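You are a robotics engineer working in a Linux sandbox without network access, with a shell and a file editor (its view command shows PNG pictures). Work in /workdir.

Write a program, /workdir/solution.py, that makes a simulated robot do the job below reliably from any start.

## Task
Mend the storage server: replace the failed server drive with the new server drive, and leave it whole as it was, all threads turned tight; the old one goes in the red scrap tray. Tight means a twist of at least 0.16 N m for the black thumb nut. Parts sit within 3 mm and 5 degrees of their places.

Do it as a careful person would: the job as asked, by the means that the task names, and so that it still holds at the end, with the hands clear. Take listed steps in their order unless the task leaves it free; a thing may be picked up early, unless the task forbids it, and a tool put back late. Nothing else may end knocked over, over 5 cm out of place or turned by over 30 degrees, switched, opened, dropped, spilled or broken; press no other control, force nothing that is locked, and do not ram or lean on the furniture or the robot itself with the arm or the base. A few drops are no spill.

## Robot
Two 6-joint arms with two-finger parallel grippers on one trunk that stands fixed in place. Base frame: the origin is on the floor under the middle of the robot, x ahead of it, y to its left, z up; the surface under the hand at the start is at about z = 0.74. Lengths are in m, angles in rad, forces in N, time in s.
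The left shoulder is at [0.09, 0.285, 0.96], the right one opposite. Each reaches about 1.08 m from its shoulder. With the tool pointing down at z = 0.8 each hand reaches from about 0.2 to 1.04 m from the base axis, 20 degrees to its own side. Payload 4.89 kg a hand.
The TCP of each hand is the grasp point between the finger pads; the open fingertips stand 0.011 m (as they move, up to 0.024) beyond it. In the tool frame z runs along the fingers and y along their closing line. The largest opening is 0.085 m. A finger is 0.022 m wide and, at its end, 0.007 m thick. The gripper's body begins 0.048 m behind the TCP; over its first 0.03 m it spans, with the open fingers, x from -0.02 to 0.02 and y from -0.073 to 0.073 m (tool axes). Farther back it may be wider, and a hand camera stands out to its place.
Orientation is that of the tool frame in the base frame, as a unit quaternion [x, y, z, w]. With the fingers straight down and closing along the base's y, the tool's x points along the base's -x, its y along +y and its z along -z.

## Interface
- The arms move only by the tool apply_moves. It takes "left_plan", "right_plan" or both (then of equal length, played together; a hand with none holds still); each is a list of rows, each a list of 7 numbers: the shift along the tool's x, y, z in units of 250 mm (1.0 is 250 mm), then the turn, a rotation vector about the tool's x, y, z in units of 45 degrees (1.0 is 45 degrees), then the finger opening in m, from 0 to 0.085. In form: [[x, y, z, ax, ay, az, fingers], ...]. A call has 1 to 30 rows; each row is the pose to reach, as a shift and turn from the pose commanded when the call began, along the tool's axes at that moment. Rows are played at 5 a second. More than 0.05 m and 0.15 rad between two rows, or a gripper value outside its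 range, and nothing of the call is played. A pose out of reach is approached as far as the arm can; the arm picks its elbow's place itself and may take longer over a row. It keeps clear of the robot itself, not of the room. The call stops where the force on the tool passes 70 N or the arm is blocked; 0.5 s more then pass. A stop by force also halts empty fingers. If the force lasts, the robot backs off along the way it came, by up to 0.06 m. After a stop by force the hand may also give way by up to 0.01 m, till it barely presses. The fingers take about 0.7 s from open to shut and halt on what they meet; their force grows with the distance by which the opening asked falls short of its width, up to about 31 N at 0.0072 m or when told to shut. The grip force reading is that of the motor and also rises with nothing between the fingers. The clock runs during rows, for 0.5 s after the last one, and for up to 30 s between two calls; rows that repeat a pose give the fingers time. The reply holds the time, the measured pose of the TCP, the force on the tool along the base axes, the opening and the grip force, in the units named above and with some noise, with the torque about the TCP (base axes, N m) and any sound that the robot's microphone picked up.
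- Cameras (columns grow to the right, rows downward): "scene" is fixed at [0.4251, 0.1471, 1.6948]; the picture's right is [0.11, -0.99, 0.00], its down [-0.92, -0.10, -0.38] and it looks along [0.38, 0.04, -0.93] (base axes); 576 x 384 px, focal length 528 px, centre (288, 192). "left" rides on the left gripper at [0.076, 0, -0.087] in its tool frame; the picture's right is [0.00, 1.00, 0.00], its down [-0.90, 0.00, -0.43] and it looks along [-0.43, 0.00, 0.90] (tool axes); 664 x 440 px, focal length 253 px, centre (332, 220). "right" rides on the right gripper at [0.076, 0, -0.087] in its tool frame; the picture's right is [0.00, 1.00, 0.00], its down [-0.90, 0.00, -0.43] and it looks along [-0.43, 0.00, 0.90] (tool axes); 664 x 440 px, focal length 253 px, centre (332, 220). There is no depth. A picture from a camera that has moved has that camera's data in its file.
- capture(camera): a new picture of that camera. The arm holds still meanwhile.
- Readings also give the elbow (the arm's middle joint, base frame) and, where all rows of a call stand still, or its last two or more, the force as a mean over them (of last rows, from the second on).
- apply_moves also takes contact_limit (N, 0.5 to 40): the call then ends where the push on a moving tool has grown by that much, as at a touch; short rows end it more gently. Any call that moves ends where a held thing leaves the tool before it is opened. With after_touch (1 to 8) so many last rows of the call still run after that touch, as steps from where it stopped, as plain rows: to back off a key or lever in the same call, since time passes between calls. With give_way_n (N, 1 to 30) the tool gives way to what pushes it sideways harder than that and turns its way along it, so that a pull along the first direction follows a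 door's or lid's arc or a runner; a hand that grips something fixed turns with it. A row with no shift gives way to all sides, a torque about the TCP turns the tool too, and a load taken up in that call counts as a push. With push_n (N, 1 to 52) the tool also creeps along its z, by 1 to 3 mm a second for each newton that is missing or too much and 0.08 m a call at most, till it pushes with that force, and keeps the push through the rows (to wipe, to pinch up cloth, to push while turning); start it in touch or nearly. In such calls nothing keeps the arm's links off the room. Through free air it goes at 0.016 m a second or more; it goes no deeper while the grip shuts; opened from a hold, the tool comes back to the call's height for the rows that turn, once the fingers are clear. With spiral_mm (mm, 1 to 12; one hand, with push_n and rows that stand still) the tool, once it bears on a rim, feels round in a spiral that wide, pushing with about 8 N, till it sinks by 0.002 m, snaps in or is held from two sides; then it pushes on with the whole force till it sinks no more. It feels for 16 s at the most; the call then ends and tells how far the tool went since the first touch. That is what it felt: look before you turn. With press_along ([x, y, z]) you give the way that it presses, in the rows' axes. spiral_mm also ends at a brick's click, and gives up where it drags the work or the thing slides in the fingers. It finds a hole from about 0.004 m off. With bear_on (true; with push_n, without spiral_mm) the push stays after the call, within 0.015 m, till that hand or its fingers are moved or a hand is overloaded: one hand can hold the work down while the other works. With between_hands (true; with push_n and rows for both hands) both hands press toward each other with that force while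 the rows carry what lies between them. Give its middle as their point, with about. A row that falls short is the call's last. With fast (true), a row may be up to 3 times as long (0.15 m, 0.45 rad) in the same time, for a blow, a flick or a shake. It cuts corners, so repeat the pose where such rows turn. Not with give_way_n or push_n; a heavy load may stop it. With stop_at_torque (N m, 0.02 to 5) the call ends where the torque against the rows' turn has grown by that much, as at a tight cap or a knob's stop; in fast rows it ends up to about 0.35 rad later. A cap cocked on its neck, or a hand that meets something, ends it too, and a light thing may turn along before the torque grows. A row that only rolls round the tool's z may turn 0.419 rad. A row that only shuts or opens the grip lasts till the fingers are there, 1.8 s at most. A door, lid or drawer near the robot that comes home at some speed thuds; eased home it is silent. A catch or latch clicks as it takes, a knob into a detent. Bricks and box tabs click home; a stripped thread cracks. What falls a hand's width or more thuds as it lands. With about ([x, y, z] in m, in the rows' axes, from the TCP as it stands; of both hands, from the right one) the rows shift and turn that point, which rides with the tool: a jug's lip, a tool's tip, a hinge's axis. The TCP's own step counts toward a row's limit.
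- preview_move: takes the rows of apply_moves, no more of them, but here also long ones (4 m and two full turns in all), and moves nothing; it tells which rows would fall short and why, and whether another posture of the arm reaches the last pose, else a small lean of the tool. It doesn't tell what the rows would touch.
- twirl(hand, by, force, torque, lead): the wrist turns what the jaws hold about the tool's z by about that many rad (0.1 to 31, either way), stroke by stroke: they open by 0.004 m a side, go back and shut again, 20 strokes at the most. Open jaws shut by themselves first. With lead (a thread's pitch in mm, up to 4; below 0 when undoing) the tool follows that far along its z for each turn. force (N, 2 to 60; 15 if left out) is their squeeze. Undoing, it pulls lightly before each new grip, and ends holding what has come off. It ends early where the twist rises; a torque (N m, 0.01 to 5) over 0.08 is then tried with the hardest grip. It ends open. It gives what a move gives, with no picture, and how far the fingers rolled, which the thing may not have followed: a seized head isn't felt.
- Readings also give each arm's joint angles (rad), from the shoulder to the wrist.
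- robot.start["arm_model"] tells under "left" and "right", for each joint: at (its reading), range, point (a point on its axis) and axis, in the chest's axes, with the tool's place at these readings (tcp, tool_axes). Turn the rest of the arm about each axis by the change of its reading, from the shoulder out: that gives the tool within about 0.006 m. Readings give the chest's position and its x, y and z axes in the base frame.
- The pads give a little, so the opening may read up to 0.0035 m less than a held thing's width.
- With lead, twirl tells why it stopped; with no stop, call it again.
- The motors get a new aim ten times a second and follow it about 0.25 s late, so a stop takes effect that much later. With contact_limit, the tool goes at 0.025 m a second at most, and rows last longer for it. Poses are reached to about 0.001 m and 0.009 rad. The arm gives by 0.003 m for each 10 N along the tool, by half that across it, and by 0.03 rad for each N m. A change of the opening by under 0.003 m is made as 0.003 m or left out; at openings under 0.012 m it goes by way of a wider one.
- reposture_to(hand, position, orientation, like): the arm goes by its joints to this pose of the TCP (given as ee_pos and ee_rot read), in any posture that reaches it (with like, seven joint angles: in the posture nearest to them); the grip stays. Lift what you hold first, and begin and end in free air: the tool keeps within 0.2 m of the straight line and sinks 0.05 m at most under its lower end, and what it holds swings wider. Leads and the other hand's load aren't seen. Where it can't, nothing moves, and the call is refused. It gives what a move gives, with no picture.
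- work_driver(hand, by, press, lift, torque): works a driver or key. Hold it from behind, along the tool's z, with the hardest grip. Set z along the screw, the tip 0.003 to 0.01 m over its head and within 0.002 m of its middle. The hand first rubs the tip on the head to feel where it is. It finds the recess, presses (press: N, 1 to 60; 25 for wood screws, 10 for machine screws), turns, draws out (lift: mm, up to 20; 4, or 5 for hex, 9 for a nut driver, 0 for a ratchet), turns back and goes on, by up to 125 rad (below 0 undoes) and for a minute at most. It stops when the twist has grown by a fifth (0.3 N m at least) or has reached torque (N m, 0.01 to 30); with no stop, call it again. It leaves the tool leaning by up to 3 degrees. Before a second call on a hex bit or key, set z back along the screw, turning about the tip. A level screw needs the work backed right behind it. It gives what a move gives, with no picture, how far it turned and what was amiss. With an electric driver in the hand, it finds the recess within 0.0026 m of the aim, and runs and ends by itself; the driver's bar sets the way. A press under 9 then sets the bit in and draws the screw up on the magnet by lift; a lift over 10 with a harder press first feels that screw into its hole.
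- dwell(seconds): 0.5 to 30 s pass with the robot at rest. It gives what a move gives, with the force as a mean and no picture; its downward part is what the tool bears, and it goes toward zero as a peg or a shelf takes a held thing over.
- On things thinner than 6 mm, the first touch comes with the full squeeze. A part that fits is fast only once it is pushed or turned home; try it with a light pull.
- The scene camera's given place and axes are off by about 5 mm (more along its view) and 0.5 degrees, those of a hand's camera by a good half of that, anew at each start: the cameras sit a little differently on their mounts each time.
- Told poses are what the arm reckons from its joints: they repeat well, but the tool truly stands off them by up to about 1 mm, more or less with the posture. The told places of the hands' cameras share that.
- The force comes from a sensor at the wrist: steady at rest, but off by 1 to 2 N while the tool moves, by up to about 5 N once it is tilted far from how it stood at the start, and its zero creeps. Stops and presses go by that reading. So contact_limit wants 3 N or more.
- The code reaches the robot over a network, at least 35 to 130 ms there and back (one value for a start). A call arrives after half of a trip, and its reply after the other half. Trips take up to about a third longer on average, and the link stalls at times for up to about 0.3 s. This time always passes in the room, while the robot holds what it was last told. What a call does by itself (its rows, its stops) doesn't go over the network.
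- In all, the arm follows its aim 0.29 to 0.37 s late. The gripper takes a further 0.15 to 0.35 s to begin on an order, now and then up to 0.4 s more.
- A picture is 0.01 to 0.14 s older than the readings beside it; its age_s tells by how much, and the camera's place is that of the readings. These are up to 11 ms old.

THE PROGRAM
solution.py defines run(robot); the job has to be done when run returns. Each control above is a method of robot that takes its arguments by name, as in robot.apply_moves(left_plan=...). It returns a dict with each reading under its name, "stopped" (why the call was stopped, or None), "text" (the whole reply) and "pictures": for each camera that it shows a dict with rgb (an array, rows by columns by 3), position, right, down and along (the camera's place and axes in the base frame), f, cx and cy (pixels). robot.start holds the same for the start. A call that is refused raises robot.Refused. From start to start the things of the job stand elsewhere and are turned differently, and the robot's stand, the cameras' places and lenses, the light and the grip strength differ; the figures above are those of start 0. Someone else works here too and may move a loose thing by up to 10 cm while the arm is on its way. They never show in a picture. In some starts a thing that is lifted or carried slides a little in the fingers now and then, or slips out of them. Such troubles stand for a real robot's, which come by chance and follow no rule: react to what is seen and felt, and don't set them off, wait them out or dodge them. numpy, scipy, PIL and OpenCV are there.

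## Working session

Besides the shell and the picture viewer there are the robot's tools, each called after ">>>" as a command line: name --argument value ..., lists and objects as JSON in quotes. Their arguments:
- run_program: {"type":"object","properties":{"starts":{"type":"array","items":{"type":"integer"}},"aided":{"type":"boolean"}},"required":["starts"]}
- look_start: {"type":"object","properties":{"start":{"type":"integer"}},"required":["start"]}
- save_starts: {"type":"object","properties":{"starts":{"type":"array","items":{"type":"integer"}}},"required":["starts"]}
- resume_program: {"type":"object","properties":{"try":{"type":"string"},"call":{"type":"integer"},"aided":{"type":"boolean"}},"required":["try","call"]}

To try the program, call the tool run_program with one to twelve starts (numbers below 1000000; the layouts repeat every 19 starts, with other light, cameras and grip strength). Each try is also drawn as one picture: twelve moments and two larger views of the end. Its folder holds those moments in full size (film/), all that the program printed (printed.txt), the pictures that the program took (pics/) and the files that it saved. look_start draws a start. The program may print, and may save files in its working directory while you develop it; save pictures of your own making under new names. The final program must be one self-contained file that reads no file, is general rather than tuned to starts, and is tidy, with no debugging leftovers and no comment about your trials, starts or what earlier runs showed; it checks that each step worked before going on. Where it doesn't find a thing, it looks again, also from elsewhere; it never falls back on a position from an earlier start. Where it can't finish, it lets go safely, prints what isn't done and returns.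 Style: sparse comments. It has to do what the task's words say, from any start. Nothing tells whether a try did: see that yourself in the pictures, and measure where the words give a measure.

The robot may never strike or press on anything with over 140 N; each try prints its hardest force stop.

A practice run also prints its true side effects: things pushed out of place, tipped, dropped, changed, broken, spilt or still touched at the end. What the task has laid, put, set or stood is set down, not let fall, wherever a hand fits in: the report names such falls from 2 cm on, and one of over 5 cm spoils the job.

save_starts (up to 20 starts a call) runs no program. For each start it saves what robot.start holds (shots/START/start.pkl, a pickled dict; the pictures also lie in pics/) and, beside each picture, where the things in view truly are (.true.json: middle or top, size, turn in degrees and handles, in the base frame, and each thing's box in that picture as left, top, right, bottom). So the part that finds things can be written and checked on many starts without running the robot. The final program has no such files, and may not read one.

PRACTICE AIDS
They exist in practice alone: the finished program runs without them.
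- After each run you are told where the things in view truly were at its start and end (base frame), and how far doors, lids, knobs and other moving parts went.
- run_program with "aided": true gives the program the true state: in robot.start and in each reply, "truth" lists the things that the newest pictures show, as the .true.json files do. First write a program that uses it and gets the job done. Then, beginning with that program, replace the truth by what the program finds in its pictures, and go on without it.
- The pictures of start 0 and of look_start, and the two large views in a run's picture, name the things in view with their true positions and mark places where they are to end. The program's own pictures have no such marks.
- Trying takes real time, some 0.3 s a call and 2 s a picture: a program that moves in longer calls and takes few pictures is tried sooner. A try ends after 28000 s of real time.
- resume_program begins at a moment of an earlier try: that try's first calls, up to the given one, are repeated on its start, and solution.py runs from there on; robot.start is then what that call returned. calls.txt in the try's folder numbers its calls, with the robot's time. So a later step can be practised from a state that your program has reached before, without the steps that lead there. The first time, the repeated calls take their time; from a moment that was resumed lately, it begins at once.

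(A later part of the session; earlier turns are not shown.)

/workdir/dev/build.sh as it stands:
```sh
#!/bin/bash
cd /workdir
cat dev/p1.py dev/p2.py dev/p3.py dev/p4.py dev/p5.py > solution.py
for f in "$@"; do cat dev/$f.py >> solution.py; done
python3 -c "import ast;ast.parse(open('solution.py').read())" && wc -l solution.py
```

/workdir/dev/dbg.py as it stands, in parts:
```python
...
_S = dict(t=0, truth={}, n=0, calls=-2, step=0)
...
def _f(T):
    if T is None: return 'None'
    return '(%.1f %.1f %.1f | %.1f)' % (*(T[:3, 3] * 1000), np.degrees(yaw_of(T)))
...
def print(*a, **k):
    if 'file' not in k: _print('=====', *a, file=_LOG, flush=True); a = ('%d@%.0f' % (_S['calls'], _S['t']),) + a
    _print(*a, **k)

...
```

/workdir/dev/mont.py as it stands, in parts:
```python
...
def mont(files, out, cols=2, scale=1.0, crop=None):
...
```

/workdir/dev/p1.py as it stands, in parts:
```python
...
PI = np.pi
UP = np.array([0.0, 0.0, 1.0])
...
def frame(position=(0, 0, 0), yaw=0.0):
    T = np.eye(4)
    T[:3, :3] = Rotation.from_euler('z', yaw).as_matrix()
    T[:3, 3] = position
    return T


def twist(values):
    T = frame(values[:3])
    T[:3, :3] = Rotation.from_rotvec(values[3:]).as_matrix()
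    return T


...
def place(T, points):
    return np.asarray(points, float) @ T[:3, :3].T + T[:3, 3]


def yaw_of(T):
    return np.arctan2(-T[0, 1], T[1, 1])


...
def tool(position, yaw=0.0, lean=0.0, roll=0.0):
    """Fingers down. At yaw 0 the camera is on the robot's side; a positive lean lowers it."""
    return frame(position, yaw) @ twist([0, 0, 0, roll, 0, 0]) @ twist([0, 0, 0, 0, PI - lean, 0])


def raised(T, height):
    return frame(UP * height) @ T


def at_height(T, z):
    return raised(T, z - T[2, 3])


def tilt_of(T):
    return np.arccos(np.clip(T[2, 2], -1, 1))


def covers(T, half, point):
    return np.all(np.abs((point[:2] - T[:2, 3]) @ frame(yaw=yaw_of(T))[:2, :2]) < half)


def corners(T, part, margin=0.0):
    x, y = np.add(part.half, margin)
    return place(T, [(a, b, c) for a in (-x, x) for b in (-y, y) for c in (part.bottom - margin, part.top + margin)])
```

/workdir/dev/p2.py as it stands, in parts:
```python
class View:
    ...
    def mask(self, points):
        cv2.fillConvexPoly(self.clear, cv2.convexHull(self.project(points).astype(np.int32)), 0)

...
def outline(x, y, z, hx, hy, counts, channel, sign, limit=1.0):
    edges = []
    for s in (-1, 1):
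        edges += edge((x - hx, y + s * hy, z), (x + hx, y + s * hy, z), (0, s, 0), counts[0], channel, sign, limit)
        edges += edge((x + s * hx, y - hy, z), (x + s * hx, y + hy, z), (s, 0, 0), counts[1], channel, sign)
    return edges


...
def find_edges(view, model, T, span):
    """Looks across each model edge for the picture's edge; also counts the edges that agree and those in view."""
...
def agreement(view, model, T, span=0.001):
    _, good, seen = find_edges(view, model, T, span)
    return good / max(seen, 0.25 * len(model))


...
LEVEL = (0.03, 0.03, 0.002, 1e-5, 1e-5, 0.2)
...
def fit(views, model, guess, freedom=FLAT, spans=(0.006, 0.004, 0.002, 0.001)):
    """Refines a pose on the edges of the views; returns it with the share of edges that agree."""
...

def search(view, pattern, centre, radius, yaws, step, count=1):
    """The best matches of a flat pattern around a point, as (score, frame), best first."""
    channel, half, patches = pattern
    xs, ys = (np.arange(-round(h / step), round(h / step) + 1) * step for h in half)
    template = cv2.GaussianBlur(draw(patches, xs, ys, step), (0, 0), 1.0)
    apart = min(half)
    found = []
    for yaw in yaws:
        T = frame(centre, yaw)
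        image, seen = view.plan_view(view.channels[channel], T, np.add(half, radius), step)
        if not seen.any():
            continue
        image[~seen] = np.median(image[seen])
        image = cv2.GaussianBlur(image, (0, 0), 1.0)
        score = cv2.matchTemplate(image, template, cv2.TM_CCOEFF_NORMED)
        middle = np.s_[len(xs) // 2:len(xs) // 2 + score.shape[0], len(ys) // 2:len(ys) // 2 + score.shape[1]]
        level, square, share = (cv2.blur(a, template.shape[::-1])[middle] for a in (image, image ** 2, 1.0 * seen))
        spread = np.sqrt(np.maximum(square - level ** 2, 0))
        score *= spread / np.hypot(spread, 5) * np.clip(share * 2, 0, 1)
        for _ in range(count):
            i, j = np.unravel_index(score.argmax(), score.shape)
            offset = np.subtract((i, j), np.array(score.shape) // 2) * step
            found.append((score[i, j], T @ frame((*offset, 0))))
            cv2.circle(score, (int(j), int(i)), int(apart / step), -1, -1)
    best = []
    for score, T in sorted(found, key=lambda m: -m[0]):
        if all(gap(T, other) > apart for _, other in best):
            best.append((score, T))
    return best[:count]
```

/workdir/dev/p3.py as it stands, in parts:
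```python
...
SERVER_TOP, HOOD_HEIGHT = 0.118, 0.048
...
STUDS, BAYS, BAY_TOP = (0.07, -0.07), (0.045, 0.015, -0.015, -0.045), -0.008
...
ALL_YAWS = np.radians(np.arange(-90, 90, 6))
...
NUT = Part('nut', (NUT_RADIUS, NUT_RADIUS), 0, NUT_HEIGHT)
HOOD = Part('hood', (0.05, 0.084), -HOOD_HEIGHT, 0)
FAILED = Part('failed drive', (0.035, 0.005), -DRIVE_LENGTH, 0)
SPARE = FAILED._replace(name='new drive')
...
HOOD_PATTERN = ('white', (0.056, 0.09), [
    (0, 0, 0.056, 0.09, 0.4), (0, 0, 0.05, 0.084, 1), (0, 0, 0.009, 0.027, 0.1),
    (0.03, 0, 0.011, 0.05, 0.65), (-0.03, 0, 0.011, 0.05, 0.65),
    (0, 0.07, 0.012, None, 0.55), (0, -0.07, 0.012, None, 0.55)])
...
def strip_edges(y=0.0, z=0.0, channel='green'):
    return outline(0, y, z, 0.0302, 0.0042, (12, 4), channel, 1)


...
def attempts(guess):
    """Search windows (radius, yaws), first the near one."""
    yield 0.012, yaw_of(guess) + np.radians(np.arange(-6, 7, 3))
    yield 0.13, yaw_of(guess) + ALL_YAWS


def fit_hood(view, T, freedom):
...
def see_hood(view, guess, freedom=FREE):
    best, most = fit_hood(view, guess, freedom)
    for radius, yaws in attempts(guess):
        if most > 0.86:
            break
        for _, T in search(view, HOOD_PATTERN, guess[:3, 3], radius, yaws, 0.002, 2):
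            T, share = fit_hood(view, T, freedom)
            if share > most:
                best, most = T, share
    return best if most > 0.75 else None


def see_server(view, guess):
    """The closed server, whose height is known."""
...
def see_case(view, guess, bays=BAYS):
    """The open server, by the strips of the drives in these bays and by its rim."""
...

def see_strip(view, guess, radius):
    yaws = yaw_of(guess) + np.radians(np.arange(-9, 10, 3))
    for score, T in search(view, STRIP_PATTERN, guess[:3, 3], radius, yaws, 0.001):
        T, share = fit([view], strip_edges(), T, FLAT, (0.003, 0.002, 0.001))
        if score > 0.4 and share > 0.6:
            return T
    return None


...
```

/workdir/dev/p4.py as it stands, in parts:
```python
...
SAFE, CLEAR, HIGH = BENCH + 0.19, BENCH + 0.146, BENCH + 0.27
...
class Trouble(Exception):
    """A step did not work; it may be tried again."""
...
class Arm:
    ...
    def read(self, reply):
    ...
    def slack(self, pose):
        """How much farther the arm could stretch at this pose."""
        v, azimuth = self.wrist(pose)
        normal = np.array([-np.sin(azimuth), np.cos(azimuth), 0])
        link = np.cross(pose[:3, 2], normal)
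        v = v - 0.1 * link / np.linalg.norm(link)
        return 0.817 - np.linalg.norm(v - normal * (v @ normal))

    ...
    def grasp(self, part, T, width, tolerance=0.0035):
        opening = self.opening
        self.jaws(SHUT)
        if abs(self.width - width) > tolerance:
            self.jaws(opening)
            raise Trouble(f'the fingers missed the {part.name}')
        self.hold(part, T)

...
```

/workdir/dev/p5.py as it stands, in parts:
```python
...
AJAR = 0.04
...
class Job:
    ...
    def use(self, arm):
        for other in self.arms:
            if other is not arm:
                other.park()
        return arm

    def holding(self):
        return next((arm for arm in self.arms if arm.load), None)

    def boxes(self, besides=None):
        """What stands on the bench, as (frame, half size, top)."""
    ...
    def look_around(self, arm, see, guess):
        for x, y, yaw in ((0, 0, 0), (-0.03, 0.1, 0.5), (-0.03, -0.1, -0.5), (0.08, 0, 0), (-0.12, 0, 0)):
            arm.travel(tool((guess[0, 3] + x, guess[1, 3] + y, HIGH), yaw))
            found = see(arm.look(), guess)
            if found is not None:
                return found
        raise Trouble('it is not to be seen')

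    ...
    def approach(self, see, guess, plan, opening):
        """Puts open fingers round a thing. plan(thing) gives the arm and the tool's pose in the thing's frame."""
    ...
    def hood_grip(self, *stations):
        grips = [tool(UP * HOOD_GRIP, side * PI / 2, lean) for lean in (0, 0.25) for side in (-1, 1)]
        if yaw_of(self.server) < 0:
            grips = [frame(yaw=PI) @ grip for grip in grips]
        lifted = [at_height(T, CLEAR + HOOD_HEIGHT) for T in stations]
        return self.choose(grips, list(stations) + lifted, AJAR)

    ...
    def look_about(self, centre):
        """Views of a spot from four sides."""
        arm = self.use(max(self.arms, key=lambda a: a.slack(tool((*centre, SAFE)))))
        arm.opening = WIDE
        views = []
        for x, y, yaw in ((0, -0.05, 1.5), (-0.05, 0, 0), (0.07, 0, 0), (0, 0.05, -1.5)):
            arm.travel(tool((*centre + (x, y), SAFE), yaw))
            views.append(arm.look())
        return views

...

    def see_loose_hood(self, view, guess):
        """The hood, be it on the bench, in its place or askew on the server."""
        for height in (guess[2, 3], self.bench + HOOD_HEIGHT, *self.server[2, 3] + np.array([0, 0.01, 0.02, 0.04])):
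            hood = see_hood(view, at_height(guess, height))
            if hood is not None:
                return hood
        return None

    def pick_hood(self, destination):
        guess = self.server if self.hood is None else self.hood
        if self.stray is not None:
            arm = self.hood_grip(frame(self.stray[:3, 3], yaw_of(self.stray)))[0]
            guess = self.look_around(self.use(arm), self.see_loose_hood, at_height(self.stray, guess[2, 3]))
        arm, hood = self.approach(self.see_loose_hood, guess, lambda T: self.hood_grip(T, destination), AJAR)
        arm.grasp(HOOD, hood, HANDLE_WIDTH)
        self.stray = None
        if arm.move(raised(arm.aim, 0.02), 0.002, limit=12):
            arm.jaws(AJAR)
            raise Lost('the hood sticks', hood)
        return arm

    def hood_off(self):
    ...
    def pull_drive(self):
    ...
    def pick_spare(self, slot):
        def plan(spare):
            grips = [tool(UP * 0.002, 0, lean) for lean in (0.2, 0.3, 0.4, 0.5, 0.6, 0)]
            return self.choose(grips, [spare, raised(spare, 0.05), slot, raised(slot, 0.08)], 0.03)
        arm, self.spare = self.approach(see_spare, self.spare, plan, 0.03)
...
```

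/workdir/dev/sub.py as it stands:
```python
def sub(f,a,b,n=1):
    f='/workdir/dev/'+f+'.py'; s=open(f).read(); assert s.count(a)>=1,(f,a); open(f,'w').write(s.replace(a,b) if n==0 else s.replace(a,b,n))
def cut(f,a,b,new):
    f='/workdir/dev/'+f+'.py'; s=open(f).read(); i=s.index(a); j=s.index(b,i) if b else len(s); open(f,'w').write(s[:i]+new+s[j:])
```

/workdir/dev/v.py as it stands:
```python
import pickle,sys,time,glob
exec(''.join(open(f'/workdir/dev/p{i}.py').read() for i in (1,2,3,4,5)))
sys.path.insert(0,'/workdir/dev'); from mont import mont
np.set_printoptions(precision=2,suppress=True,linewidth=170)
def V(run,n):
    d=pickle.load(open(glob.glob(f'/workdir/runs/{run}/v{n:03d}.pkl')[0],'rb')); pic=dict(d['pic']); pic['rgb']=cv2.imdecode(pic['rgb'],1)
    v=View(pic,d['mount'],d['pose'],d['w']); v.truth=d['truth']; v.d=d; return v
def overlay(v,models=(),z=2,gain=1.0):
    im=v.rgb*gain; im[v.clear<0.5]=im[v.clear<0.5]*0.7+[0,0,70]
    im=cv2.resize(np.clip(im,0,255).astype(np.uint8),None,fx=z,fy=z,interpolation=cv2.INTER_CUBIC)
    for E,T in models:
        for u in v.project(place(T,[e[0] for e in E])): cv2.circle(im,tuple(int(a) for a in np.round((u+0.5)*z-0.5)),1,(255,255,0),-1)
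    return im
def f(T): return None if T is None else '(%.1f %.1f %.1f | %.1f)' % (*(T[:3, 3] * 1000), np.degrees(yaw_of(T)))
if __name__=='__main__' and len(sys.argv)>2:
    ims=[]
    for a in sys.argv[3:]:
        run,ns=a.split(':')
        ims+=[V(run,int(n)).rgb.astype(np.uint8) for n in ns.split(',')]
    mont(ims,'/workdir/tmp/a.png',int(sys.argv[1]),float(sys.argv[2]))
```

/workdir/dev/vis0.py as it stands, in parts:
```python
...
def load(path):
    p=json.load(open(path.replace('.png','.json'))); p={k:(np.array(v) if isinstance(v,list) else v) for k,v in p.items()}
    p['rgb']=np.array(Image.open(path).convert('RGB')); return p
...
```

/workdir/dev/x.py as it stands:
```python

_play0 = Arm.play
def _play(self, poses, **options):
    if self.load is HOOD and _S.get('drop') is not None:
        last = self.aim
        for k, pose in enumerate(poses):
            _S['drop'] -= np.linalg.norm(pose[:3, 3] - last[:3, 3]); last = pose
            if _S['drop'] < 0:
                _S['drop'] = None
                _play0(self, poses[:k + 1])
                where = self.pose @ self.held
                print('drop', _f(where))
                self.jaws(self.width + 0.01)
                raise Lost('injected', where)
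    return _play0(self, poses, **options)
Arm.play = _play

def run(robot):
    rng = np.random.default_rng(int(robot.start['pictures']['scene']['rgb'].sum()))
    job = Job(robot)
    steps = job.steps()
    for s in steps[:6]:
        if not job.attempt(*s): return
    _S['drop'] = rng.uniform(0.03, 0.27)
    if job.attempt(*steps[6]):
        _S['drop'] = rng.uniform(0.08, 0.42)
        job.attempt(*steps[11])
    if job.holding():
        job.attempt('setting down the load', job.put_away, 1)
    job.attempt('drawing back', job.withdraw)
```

```bash
cd /workdir; dev/L 024_start0 110 228 170 | grep -v "posture\|hood shift\|None" | awk 'NR<50 || /=====|LOOK/' | head -90
```

```text
 110 586 l move<travel<sight (678.4 90.3 961.3 | 85.4) F [-0.3 0.2 -2.1] w 15.8 g 31 HELD hood [ 1. 0. 41.] tilt 0
 111 588 l jaws<move<travel (677.4 90.5 961.2 | 85.4) F [-0.3 0.3 0.1] w 25.6 g 0
 112 591 l move<travel<look_around (678.5 90.8 1010.0 | 0.0) F [-0.5 -0.1 0. ] w 25.6 g 0
 113 591 LOOK v027 hood(669 88 823|-26 tilt 45) drive(632 180 794|-11 tilt 2)
 114 596 l move<travel<look_around (648.5 190.9 1009.6 | 28.6) F [-0.6 -0.4 -0.7] w 25.6 g 0
 115 596 LOOK v028 
 116 603 l move<travel<look_around (647.7 -9.2 1010.6 | -29.0) F [-0.2 0.7 0.1] w 25.6 g 0
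 117 603 LOOK v029 
 118 609 l move<travel<look_around (758.8 90.8 1009.3 | -0.1) F [-0.4 0.6 -0.4] w 25.6 g 0
 119 609 LOOK v030 
 119 609 see_hood (664.8 79.0 833.6 | -25.4) 
 120 614 l move<travel<sight (643.9 36.5 929.9 | 64.5) ln 45 F [ 0.4 -0.1 1.1] w 40.3 g 0
 121 614 LOOK v031 
 121 614 see_hood (664.7 79.3 833.2 | -25.4) 
 122 618 l move<lower<approach (645.5 39.2 877.3 | 64.4) ln 45 F [0.2 0.4 1.5] w 40.3 g 0
 123 619 l move<approach<pick_hood (645.5 39.2 877.4 | 64.4) ln 45 F [0. 0.2 1.7] w 40.3 g 0
 124 619 LOOK v032 
 124 619 see_hood (664.8 79.4 833.5 | -25.5) 
 125 621 l move<approach<pick_hood (645.9 40.3 877.4 | 64.4) ln 45 F [-0.4 0.1 0.5] w 40.3 g 0
 126 623 l move<lower<approach (656.1 62.3 852.1 | 64.4) ln 45 F [ 0.3 -0.1 0.4] w 40.3 g 0
 127 625 l jaws<grasp<pick_hood (656.3 62.0 852.5 | 64.4) ln 45 F [-0.2 0. 0.5] w 15.8 g 31 HELD hood [ 1. -0. 41.] tilt 45
 128 628 l move<pick_hood<hood_on (656.9 62.3 872.5 | 64.5) ln 45 F [-0.2 0.3 -2. ] w 15.8 g 31 HELD hood [ 0. 0. 42.] tilt 45
 129 630 l move<rise<travel (656.7 62.3 998.5 | 64.5) ln 45 F [ 0.5 0.3 -1.3] w 15.8 g 31 HELD hood [ 0. 0. 42.] tilt 45
 130 633 l move<travel<sight (697.9 127.5 999.3 | 84.9) F [ 0.4 0.1 -2.5] w 15.8 g 32 HELD hood [-0. -0. 41.] tilt 0
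 131 633 LOOK v033 hood(698 128 958|-5)
 131 633 see_case (833.4 115.9 858.4 | -4.8) 
 132 635 l move<travel<hood_on (832.8 116.0 960.7 | 84.9) F [-0.2 0.3 -2.3] w 15.8 g 31 HELD hood [ 0. -0. 42.] tilt 0
 133 635 LOOK v034 hood(833 116 919|-5)
 133 635 see_hood (833.1 116.4 933.4 | -5.0) 
 134 637 l move<hood_on<logged (832.7 116.1 960.6 | 84.9) F [-0.3 0.3 -2.5] w 15.8 g 31 HELD hood [ 0. -0. 42.] tilt 0
 135 639 l move<lower<hood_on (833.2 115.3 930.4 | 84.9) F [ 0.3 0.2 -1.6] w 15.8 g 31 HELD hood [-0. 0. 41.] tilt 0
 136 640 l move<align<hood_on (833.3 115.4 930.3 | 85.4) F [-0.2 0.7 -1.5] w 15.8 g 31 HELD hood [-0. 0. 41.] tilt 0
 137 640 LOOK v035 hood(833 116 889|-5)
 137 640 see_hood (833.5 115.8 903.1 | -4.5) 
 138 642 l move<hood_on<logged (833.3 115.4 930.3 | 85.4) F [ 0.2 0.7 -1.6] w 15.8 g 31 HELD hood [-0. 0. 41.] tilt 0
 139 644 l move<lower<hood_on (833.8 115.4 905.2 | 85.4) F [-0.3 0. -1.5] w 15.8 g 31 HELD hood [-0. -0. 41.] tilt 0
 140 645 l move<align<hood_on (832.8 115.5 905.5 | 84.9) F [-0.1 0.2 -2. ] w 15.8 g 31 HELD hood [ 0. -0. 42.] tilt 1
 141 646 l move<align<seek (832.9 115.6 901.4 | 84.9) F [-0.1 0.2 -1.5] w 15.8 g 31 HELD hood [-0. -0. 41.] tilt 0
 142 648 l move<touch<seek (833.2 115.3 897.7 | 84.8) F [ 0. 0.4 -1.6] w 15.8 g 31 HELD hood [-0. 0. 41.] tilt 0 touch
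 143 650 l move<seek<hood_on (833.4 115.6 901.4 | 84.9) F [-0.1 0.7 -2.5] w 15.8 g 31 HELD hood [-0. 0. 41.] tilt 0
 144 651 l move<align<seek (834.2 115.7 901.7 | 85.4) F [-0.5 0.2 -2.4] w 15.8 g 30 HELD hood [-0. 0. 42.] tilt 0
 145 653 l move<touch<seek (834.7 115.9 898.0 | 85.4) F [-0.1 0.2 -1.8] w 15.8 g 30 HELD hood [ 0. 1. 41.] tilt 0 touch
 146 654 l move<seek<hood_on (834.6 115.9 901.4 | 85.4) F [-0.2 0.1 -2.3] w 15.8 g 31 HELD hood [ 0. -0. 41.] tilt 0
 147 655 l move<align<seek (833.6 117.1 901.8 | 84.9) F [-0.1 0.8 -2.2] w 15.8 g 32 HELD hood [-0. -0. 41.] tilt 1
 148 657 l move<align<seek (833.6 117.0 901.8 | 84.9) F [-0.2 0.4 -1.9] w 15.8 g 30 HELD hood [-0. -0. 42.] tilt 1
 149 658 l move<touch<seek (833.9 116.4 897.6 | 84.9) F [ 0.3 0.8 -1.7] w 15.8 g 30 HELD hood [-0. -0. 42.] tilt 0 touch
 150 660 l move<seek<hood_on (834.1 116.3 901.2 | 84.9) F [-0.3 0. -2.6] w 15.8 g 31 HELD hood [-1. 0. 41.] tilt 0
 151 661 l move<align<seek (831.9 117.0 902.2 | 84.9) F [-0.2 -0.1 -2. ] w 15.8 g 30 HELD hood [ 0. -0. 41.] tilt 0
 152 662 l move<align<seek (832.1 116.9 901.1 | 85.4) F [ 0.2 0. -2.1] w 15.8 g 31 HELD hood [ 0. 0. 41.] tilt 0
 212 750 LOOK v036 hood(703 126 920|-5)
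 214 753 LOOK v037 hood(828 116 921|-5)
 218 758 LOOK v038 hood(828 116 889|-5 tilt 1)
 227 772 LOOK v039 
```

```bash
cd /workdir; cat > /tmp/a.py <<'EOF'
exec(open('/workdir/dev/v.py').read().split("if __name__")[0])
ims=[]
for n in (33,36):
    v=V('024_start0',n)
    hood=[t for t in v.truth if t['name']=='server hood'][0]
    H=frame(np.array(hood['centre'])+[0,0,0.014],np.radians(hood['yaw']+90))
    v.mask(corners(H,HOOD,0.003))
    g=frame((0.828,0.116,0.8584),np.radians(-5))
    T=see_case(v,g); print(f(T))
    strips=[e for y in BAYS for e in strip_edges(y,BAY_TOP,'vivid')]
    rim = outline(0, 0, -HOOD_HEIGHT, 0.0501, 0.0842, (8, 12), 'grey', 0)
    for X in (T,g): print(agreement(v,strips,X),agreement(v,rim,X,0.002),find_edges(v,strips,X,0.001)[1:])
    ims.append(overlay(v,[(strips,T),(rim,T)],2))
mont(ims,'/workdir/tmp/a.png',1,0.9)
EOF
python3 /tmp/a.py
```

```text
(832.5 116.0 858.4 | -4.8)
0.6846846846846847 0.5909090909090909 (np.int64(76), np.int64(111))
0.625 0.65 (np.int64(65), np.int64(104))
(828.3 116.6 858.4 | -4.8)
0.96875 0.6521739130434783 (np.int64(124), np.int64(128))
0.5234375 0.45454545454545453 (np.int64(67), np.int64(128))
```

View /workdir/tmp/a.png

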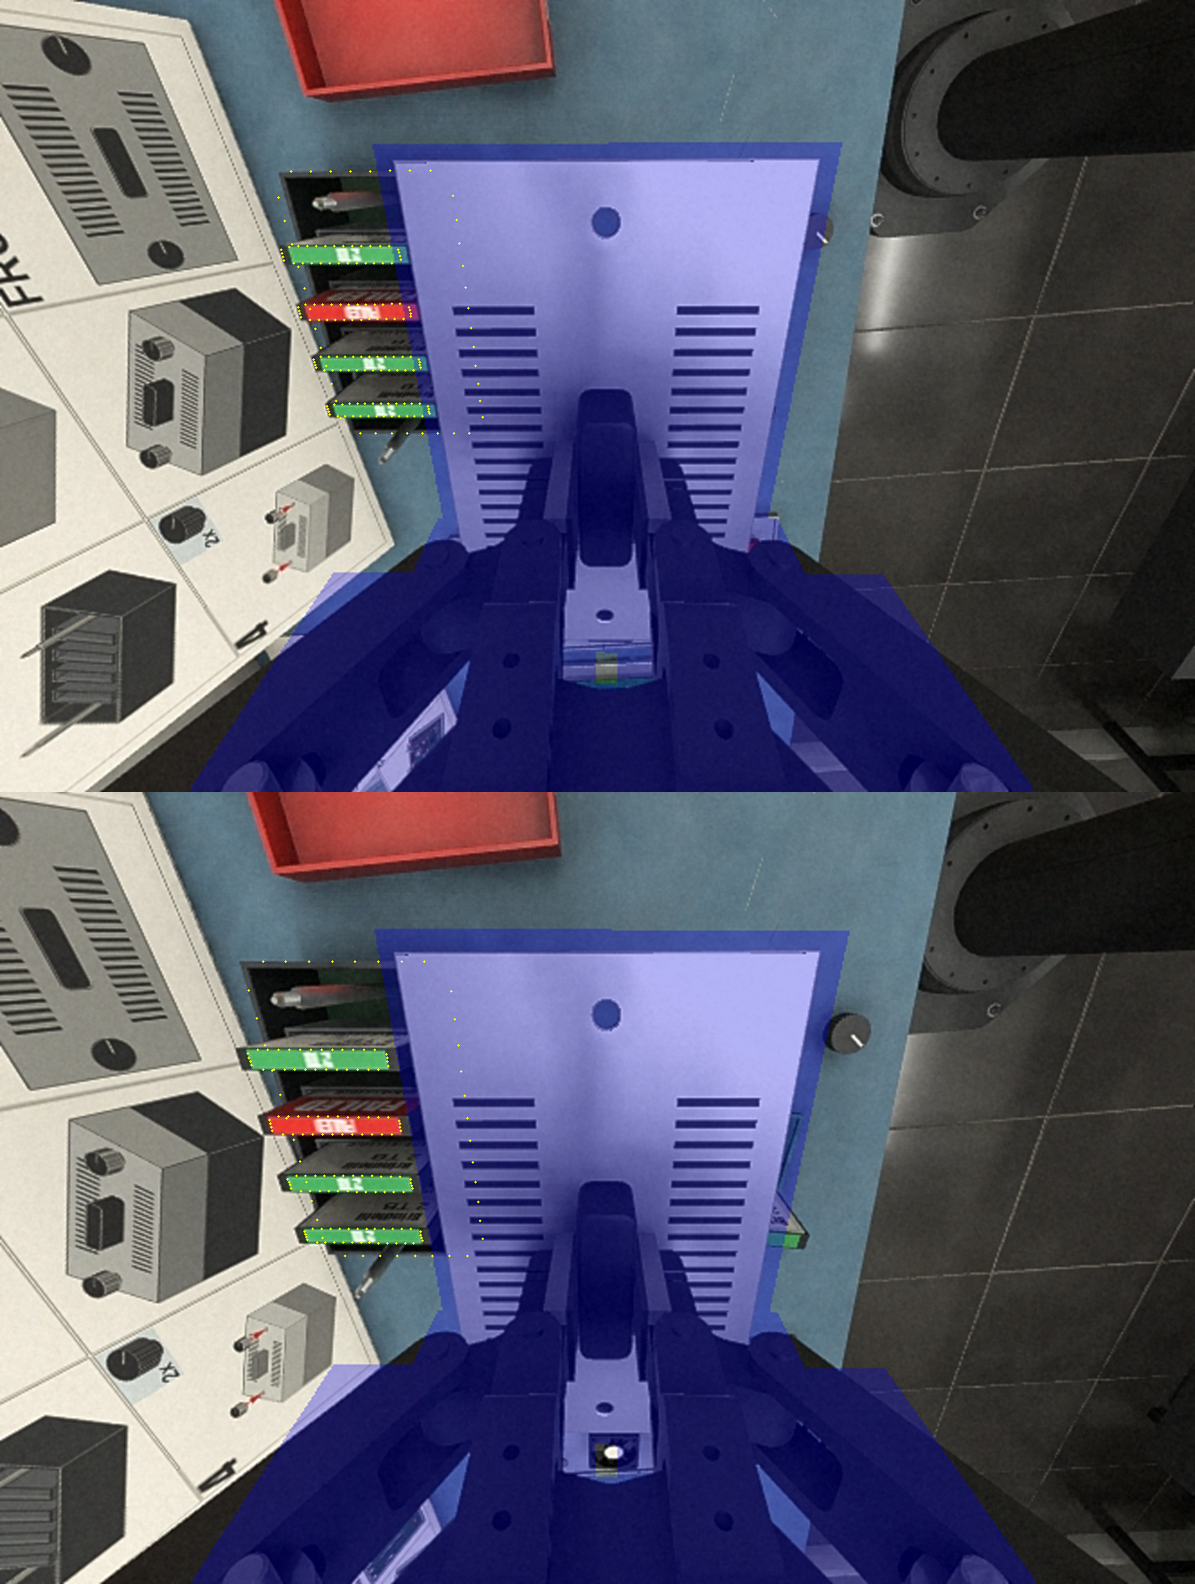

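```bash
cd /workdir/dev; cat > /tmp/e.py <<'EOF'
from sub import *
cut('p3','''    for radius, yaws in attempts(guess):
        for score, T in search(view, pattern, guess[:3, 3] + BAY_TOP''','''def see_strip''','''    for radius, yaws in attempts(guess):
        fits = [fit([view], strips, T @ frame((x, 0, -BAY_TOP)), LEVEL, (0.003, 0.002, 0.001))
                for _, T in search(view, pattern, guess[:3, 3] + BAY_TOP * UP, radius, yaws, 0.0015, 3)
                for x in (0, -0.004, 0.004)]
        for T, share in sorted(fits, key=lambda m: -m[1]):
            if share > 0.55 and agreement(view, rim, T, 0.002) > 0.3 and abs(T[2, 3] - guess[2, 3]) < 0.005:
                return at_height(T, guess[2, 3])
    return None


''')
cut('p5','''    def see_loose_hood''','''        arm.grasp(HOOD''','''    def see_loose_hood(self, view, guess):
        """The hood, be it on the bench, in its place or askew on the server."""
        low = at_height(guess, self.bench + HOOD_HEIGHT)
        guesses = [guess, low] + [at_height(guess, self.server[2, 3] + z) for z in (0, 0.01, 0.02, 0.04)]
        hood = next((T for T in (see_hood(view, T) for T in guesses) if T is not None), None)
        for _, T in search(view, HOOD_PATTERN, low[:3, 3], 0.3, ALL_YAWS, 0.003, 3) if hood is None else []:
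            hood = see_hood(view, T)
            if hood is not None:
                break
        return hood

    def pick_hood(self, destination):
        def plan(hood):
            self.hood = hood
            return self.hood_grip(hood, destination)
        guess = self.server if self.hood is None else self.hood
        if self.stray is not None:
            guess = frame((*self.stray[:2, 3], guess[2, 3]), yaw_of(self.stray))
            guess = self.look_around(self.nearest(guess[:2, 3]), self.see_loose_hood, guess)
        arm, hood = self.approach(self.see_loose_hood, guess, plan, AJAR)
''')
sub('p5','''    def holding(self):''','''    def nearest(self, point):
        return self.use(max(self.arms, key=lambda arm: arm.slack(tool((*point, SAFE)))))

    def holding(self):''')
sub('p5','''        arm = self.use(max(self.arms, key=lambda a: a.slack(tool((*centre, SAFE)))))
''','''        arm = self.nearest(centre)
''')
sub('p5','''        def plan(spare):
''','''        def plan(spare):
            self.spare = spare
''')
EOF
PYTHONPATH=. python3 /tmp/e.py; cd ..; cat > /tmp/a.py <<'EOF'
exec(open('/workdir/dev/v.py').read().split("if __name__")[0])
import re
v=V('024_start0',33)
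hood=[t for t in v.truth if t['name']=='server hood'][0]
v.mask(corners(frame(np.array(hood['centre'])+[0,0,0.014],np.radians(hood['yaw']+90)),HOOD,0.003))
t=time.time(); print(f(see_case(v,frame((0.828,0.116,0.8584),np.radians(-5)))),time.time()-t)
for run in sorted(glob.glob('runs/024_*')):
    run=run[5:]
    log=open(f'runs/{run}/log.txt').read().split('\n')
    job=Job.__new__(Job); job.bench=0.74; job.server=frame((0,0,0.858))
    for i,l in enumerate(log):
        if l.startswith('===== drop'):
            x,y,z,a=map(float,re.findall(r'-?[\d.]+',l)); g=frame((x/1e3,y/1e3,0.858),np.radians(a))
            ns=[]
            for k in range(i,len(log)):
                if 'LOOK' in log[k]:
                    if 'look_around' not in log[k-1] or len(ns)==5: break
                    ns.append(int(re.search(r'v(\d+)',log[k]).group(1)))
            out=[]
            for n in ns:
                v=V(run,n); t=time.time(); T=job.see_loose_hood(v,g)
                out.append('-' if T is None else f(T)+'t%.0f'%np.degrees(tilt_of(T)))
            h=[(t['centre'],t['yaw']+90,t.get('tilt')) for t in v.truth if t['name']=='server hood' and 'centre' in t]
            print(run,ns[0],h,*out,'%.1fs'%(time.time()-t))
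EOF
python3 /tmp/a.py
```

```text
(828.3 116.3 858.4 | -4.8) 0.051256656646728516
024_start0 22 [([0.621, 0.024, 0.774], 8.0, 0)] (620.5 24.0 787.9 | 8.4)t0 1.0s
024_start0 27 [([0.669, 0.088, 0.823], -26.0, 45)] - - (664.5 79.5 833.6 | -25.6)t45 (664.8 79.0 833.6 | -25.4)t45 0.5s
024_start1 22 [([0.685, 0.042, 0.774], 20.0, 0)] (685.5 42.7 788.1 | 20.0)t0 0.5s
024_start1 28 [([0.714, 0.024, 0.774], 19.0, 0)] (714.4 24.2 788.3 | 18.6)t0 (714.4 24.3 788.2 | 18.6)t0 (714.4 24.3 788.2 | 18.6)t0 (714.5 24.5 788.3 | 18.6)t0 0.5s
024_start12 22 [([0.55, -0.074, 0.844], -27.0, 0)] (549.9 -74.2 857.9 | -26.9)t0 0.0s
024_start12 27 [([0.511, -0.053, 0.853], -27.0, 32)] (504.2 -49.7 864.9 | -27.3)t32 0.1s
024_start14 33 [([-0.221, -0.365, 0.034], 133.0, 155)] - - - - - 5.3s
024_start18 22 [([0.69, 0.053, 0.844], 58.0, 0)] (689.8 53.3 857.6 | 58.0)t0 0.0s
024_start18 27 [([0.499, -0.153, 0.774], 32.0, 155)] - - - - - 4.6s
024_start2 22 [([0.677, 0.11, 0.844], -23.0, 0)] (676.8 109.7 858.0 | -23.3)t0 0.0s
024_start2 26 [([0.543, 0.228, 0.774], -2.0, 0)] (542.1 227.8 787.9 | -1.5)t0 0.7s
024_start3 22 [([0.534, 0.0, 0.774], 8.0, 0)] (533.0 0.0 787.2 | 8.2)t0 0.6s
024_start4 22 [([0.711, 0.022, 0.774], -59.0, 155)] - - - - - 5.3s
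024_start5 24 [([0.745, 0.001, 0.847], 12.0, 42)] - - 3.8s
024_start5 31 [([0.741, -0.011, 0.855], 17.0, 42)] - (732.6 -13.4 865.7 | 17.4)t42 0.2s
024_start7 24 [([0.699, 0.112, 0.774], -7.0, 0)] (698.4 111.6 788.7 | -7.1)t0 0.5s
024_start8 24 [([0.829, -0.04, 0.844], 4.0, 0)] (828.6 -39.3 858.5 | 4.4)t0 0.0s
024_start8 29 [([0.785, -0.033, 0.847], 0.0, 42)] - (775.1 -31.5 857.6 | -0.3)t42 2.3s
024_start9 24 [([0.816, -0.036, 0.844], 4.0, 0)] (816.0 -35.8 858.7 | 3.9)t0 0.0s
```

```bash
cd /workdir/dev; cat > /tmp/e.py <<'EOF'
from sub import *
sub('p2','''def search(view, pattern, centre, radius, yaws, step, count=1):''','''def search(view, pattern, centre, radius, yaws, step, count=1, slope=np.eye(4)):''')
sub('p2','''        T = frame(centre, yaw)
        image, seen''','''        T = frame(centre) @ slope @ frame(yaw=yaw)
        image, seen''')
sub('p3','''    best, most = fit_hood(view, guess, freedom)
''','''    best, most = fit_hood(view, guess, freedom)
    slope = frame(-guess[:3, 3]) @ guess @ frame(yaw=-yaw_of(guess))
''')
sub('p3','''radius, yaws, 0.002, 2):
            T, share = fit_hood''','''radius, yaws, 0.002, 2, slope):
            T, share = fit_hood''')
cut('p5','''        low = at_height(guess, self.bench + HOOD_HEIGHT)''','''    def pick_hood''','''        level = frame(guess[:3, 3], yaw_of(guess))
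        guesses = [guess] + [at_height(level, self.bench + z) for z in (HOOD_HEIGHT, SERVER_TOP, SERVER_TOP + 0.025)]
        guesses += [raised(self.server, -0.08) @ twist([0, 0, 0, *tilt, 0]) @ frame(0.09 * UP)
                    for tilt in ((0, 0.65), (0, -0.65), (0.55, 0), (-0.55, 0))]
        return next((hood for hood in (see_hood(view, T) for T in guesses) if hood is not None), None)

''')
EOF
PYTHONPATH=. python3 /tmp/e.py; cd ..; python3 - <<'EOF'
s=open('/tmp/a.py').read()
s=s.replace("job.server=frame((0,0,0.858))","x,y,z,a=map(float,re.findall(r'-?[\\d.]+',[l for l in log if 'see_server (' in l][0].split('see_server')[1])); job.server=frame((x/1e3,y/1e3,z/1e3),np.radians(a))")
s=s.replace("glob.glob('runs/024_*')","glob.glob('runs/024_*')+['runs/023_start3']").replace("if l.startswith('===== drop'):","if l.startswith('===== drop') or (run[:3]=='023' and 'slipped' in l):\n            if run[:3]=='023': l='574 7 930 8'")
open('/tmp/a.py','w').write(s)
EOF
python3 /tmp/a.py | grep -v ", 0)\]"
```

```text
(828.3 116.3 858.4 | -4.8) 0.045558929443359375
023_start3 22 [([0.618, 0.013, 0.847], 3.0, 42)] (607.7 13.4 857.0 | 3.1)t42 (607.6 13.0 857.1 | 3.2)t42 2.8s
024_start0 27 [([0.669, 0.088, 0.823], -26.0, 45)] - (668.8 78.5 825.3 | -27.3)t43 (664.5 79.5 833.6 | -25.6)t45 (664.8 79.0 833.6 | -25.4)t45 0.4s
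024_start12 27 [([0.511, -0.053, 0.853], -27.0, 32)] (504.2 -49.7 864.9 | -27.3)t32 0.1s
024_start14 33 [([-0.221, -0.365, 0.034], 133.0, 155)] - - - - - 5.6s
024_start18 27 [([0.499, -0.153, 0.774], 32.0, 155)] - - - - - 5.0s
024_start4 22 [([0.711, 0.022, 0.774], -59.0, 155)] - - - - - 4.4s
024_start5 24 [([0.745, 0.001, 0.847], 12.0, 42)] (735.8 0.6 857.0 | 12.2)t42 (735.8 -0.0 857.3 | 12.3)t42 3.0s
024_start5 31 [([0.741, -0.011, 0.855], 17.0, 42)] (732.6 -13.6 865.4 | 17.3)t42 (732.6 -13.4 865.7 | 17.4)t42 0.2s
024_start8 29 [([0.785, -0.033, 0.847], 0.0, 42)] (774.9 -31.6 857.8 | -0.5)t42 (775.1 -31.5 857.6 | -0.3)t42 2.6s
```

```bash
cd /workdir/dev; cp x.py old/x_hood.py; python3 - <<'EOF'
s=open('x.py').read()
s=s.replace("def run(robot):","def _drops(robot):")
s+='''
_run0 = __import__('types').FunctionType(run.__code__, globals())
def _fail(cls, name, when):
    fn = getattr(cls, name)
    def w(self, *a, **k):
        if when(self): raise Trouble('injected')
        return fn(self, *a, **k)
    setattr(cls, name, w)

def _fake(job, rng, attr, see, part):
    true = getattr(job, attr)
    for _ in range(200):
        a = rng.uniform(0, 2 * PI)
        T = frame(rng.uniform(0.022, 0.09) * np.array([np.cos(a), np.sin(a), 0])) @ true @ frame(yaw=rng.uniform(-0.3, 0.3))
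        pts = place(T, [(x * part[0], y * part[1], 0) for x in np.linspace(-1, 1, 9) for y in np.linspace(-1, 1, 9)])
        if not any(covers(B, h, p) for B, h, _ in job.boxes(true) for p in pts): break
    print('fake', attr, _f(true), _f(T))
    setattr(job, attr, T)
    fn = globals()[see]
    def once(*a, **k):
        globals()[see] = fn
        return T
    return fn, once

def run(robot):
    c = [t['centre'] for t in robot.start['truth'] if t['name'] == 'storage server' and 'centre' in t][0]
    at = lambda x, y: abs(c[0] - x) + abs(c[1] - y) < 0.003
    rng = np.random.default_rng(int(robot.start['pictures']['scene']['rgb'].sum()))
    if at(0.816, 0.063) or at(0.816, -0.036): return _drops(robot)
    held = lambda part: lambda job: job.holding() and job.holding().load is part
    if at(0.828, 0.116): _fail(Job, 'nut_place', held(NUT))
    elif at(0.678, 0.11): _fail(Job, 'sight_tray', held(FAILED))
    elif at(0.662, 0.008): _fail(Job, 'measure_drive', held(SPARE))
    elif at(0.569, 0.062): _fail(Job, 'sight', held(HOOD))
    else:
        def patch(step, attr, see, part):
            fn0 = getattr(Job, step)
            def w(self):
                setattr(Job, step, fn0)
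                if step not in _S:
                    _S[step] = 1
                    fn, once = _fake(self, rng, attr, see, part)
                    if step == 'drive_out': self.pull_drive()
                    globals()[see] = once
                return fn0(self)
            setattr(Job, step, w)
        patch('drive_out', 'tray', 'see_tray', (0.075, 0.06))
        patch('drive_in', 'spare', 'see_spare', (0.06, 0.043))
        patch('hood_on', 'hood', 'see_hood', HOOD.half)
        steps0 = Job.steps
        Job.steps = lambda self: steps0(self)[:12]
    _run0(robot)
'''
open('x.py','w').write(s)
EOF
cd ..; dev/build.sh dbg x; python3 - <<'EOF'
import pickle,glob
p=sorted(glob.glob('/workdir/shots/*/start.pkl'))[:1]; print(p)
import json
for f in glob.glob('/workdir/shots/0/pics/*.true.json')+glob.glob('/workdir/shots/0/*.true.json'):
    d=json.load(open(f)); print(f,[ (t['name'],t.get('centre')) for t in (d if isinstance(d,list) else d.get('things',d)) if 'server' in t['name']][:4])
EOF
```

```text
1698 solution.py
['/workdir/shots/0/start.pkl']
/workdir/shots/0/pics/000_scene.true.json [('storage server', [0.828, 0.116, 0.804]), ('server hood', [0.828, 0.116, 0.844]), ('server drive', [0.632, 0.178, 0.794])]
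/workdir/shots/0/pics/000_right.true.json [('storage server', [0.828, 0.116, 0.804]), ('server hood', [0.828, 0.116, 0.844]), ('server drive', [0.632, 0.178, 0.794])]
/workdir/shots/0/pics/000_left.true.json [('storage server', [0.828, 0.116, 0.804]), ('server hood', [0.828, 0.116, 0.844]), ('server drive', [0.632, 0.178, 0.794])]
```

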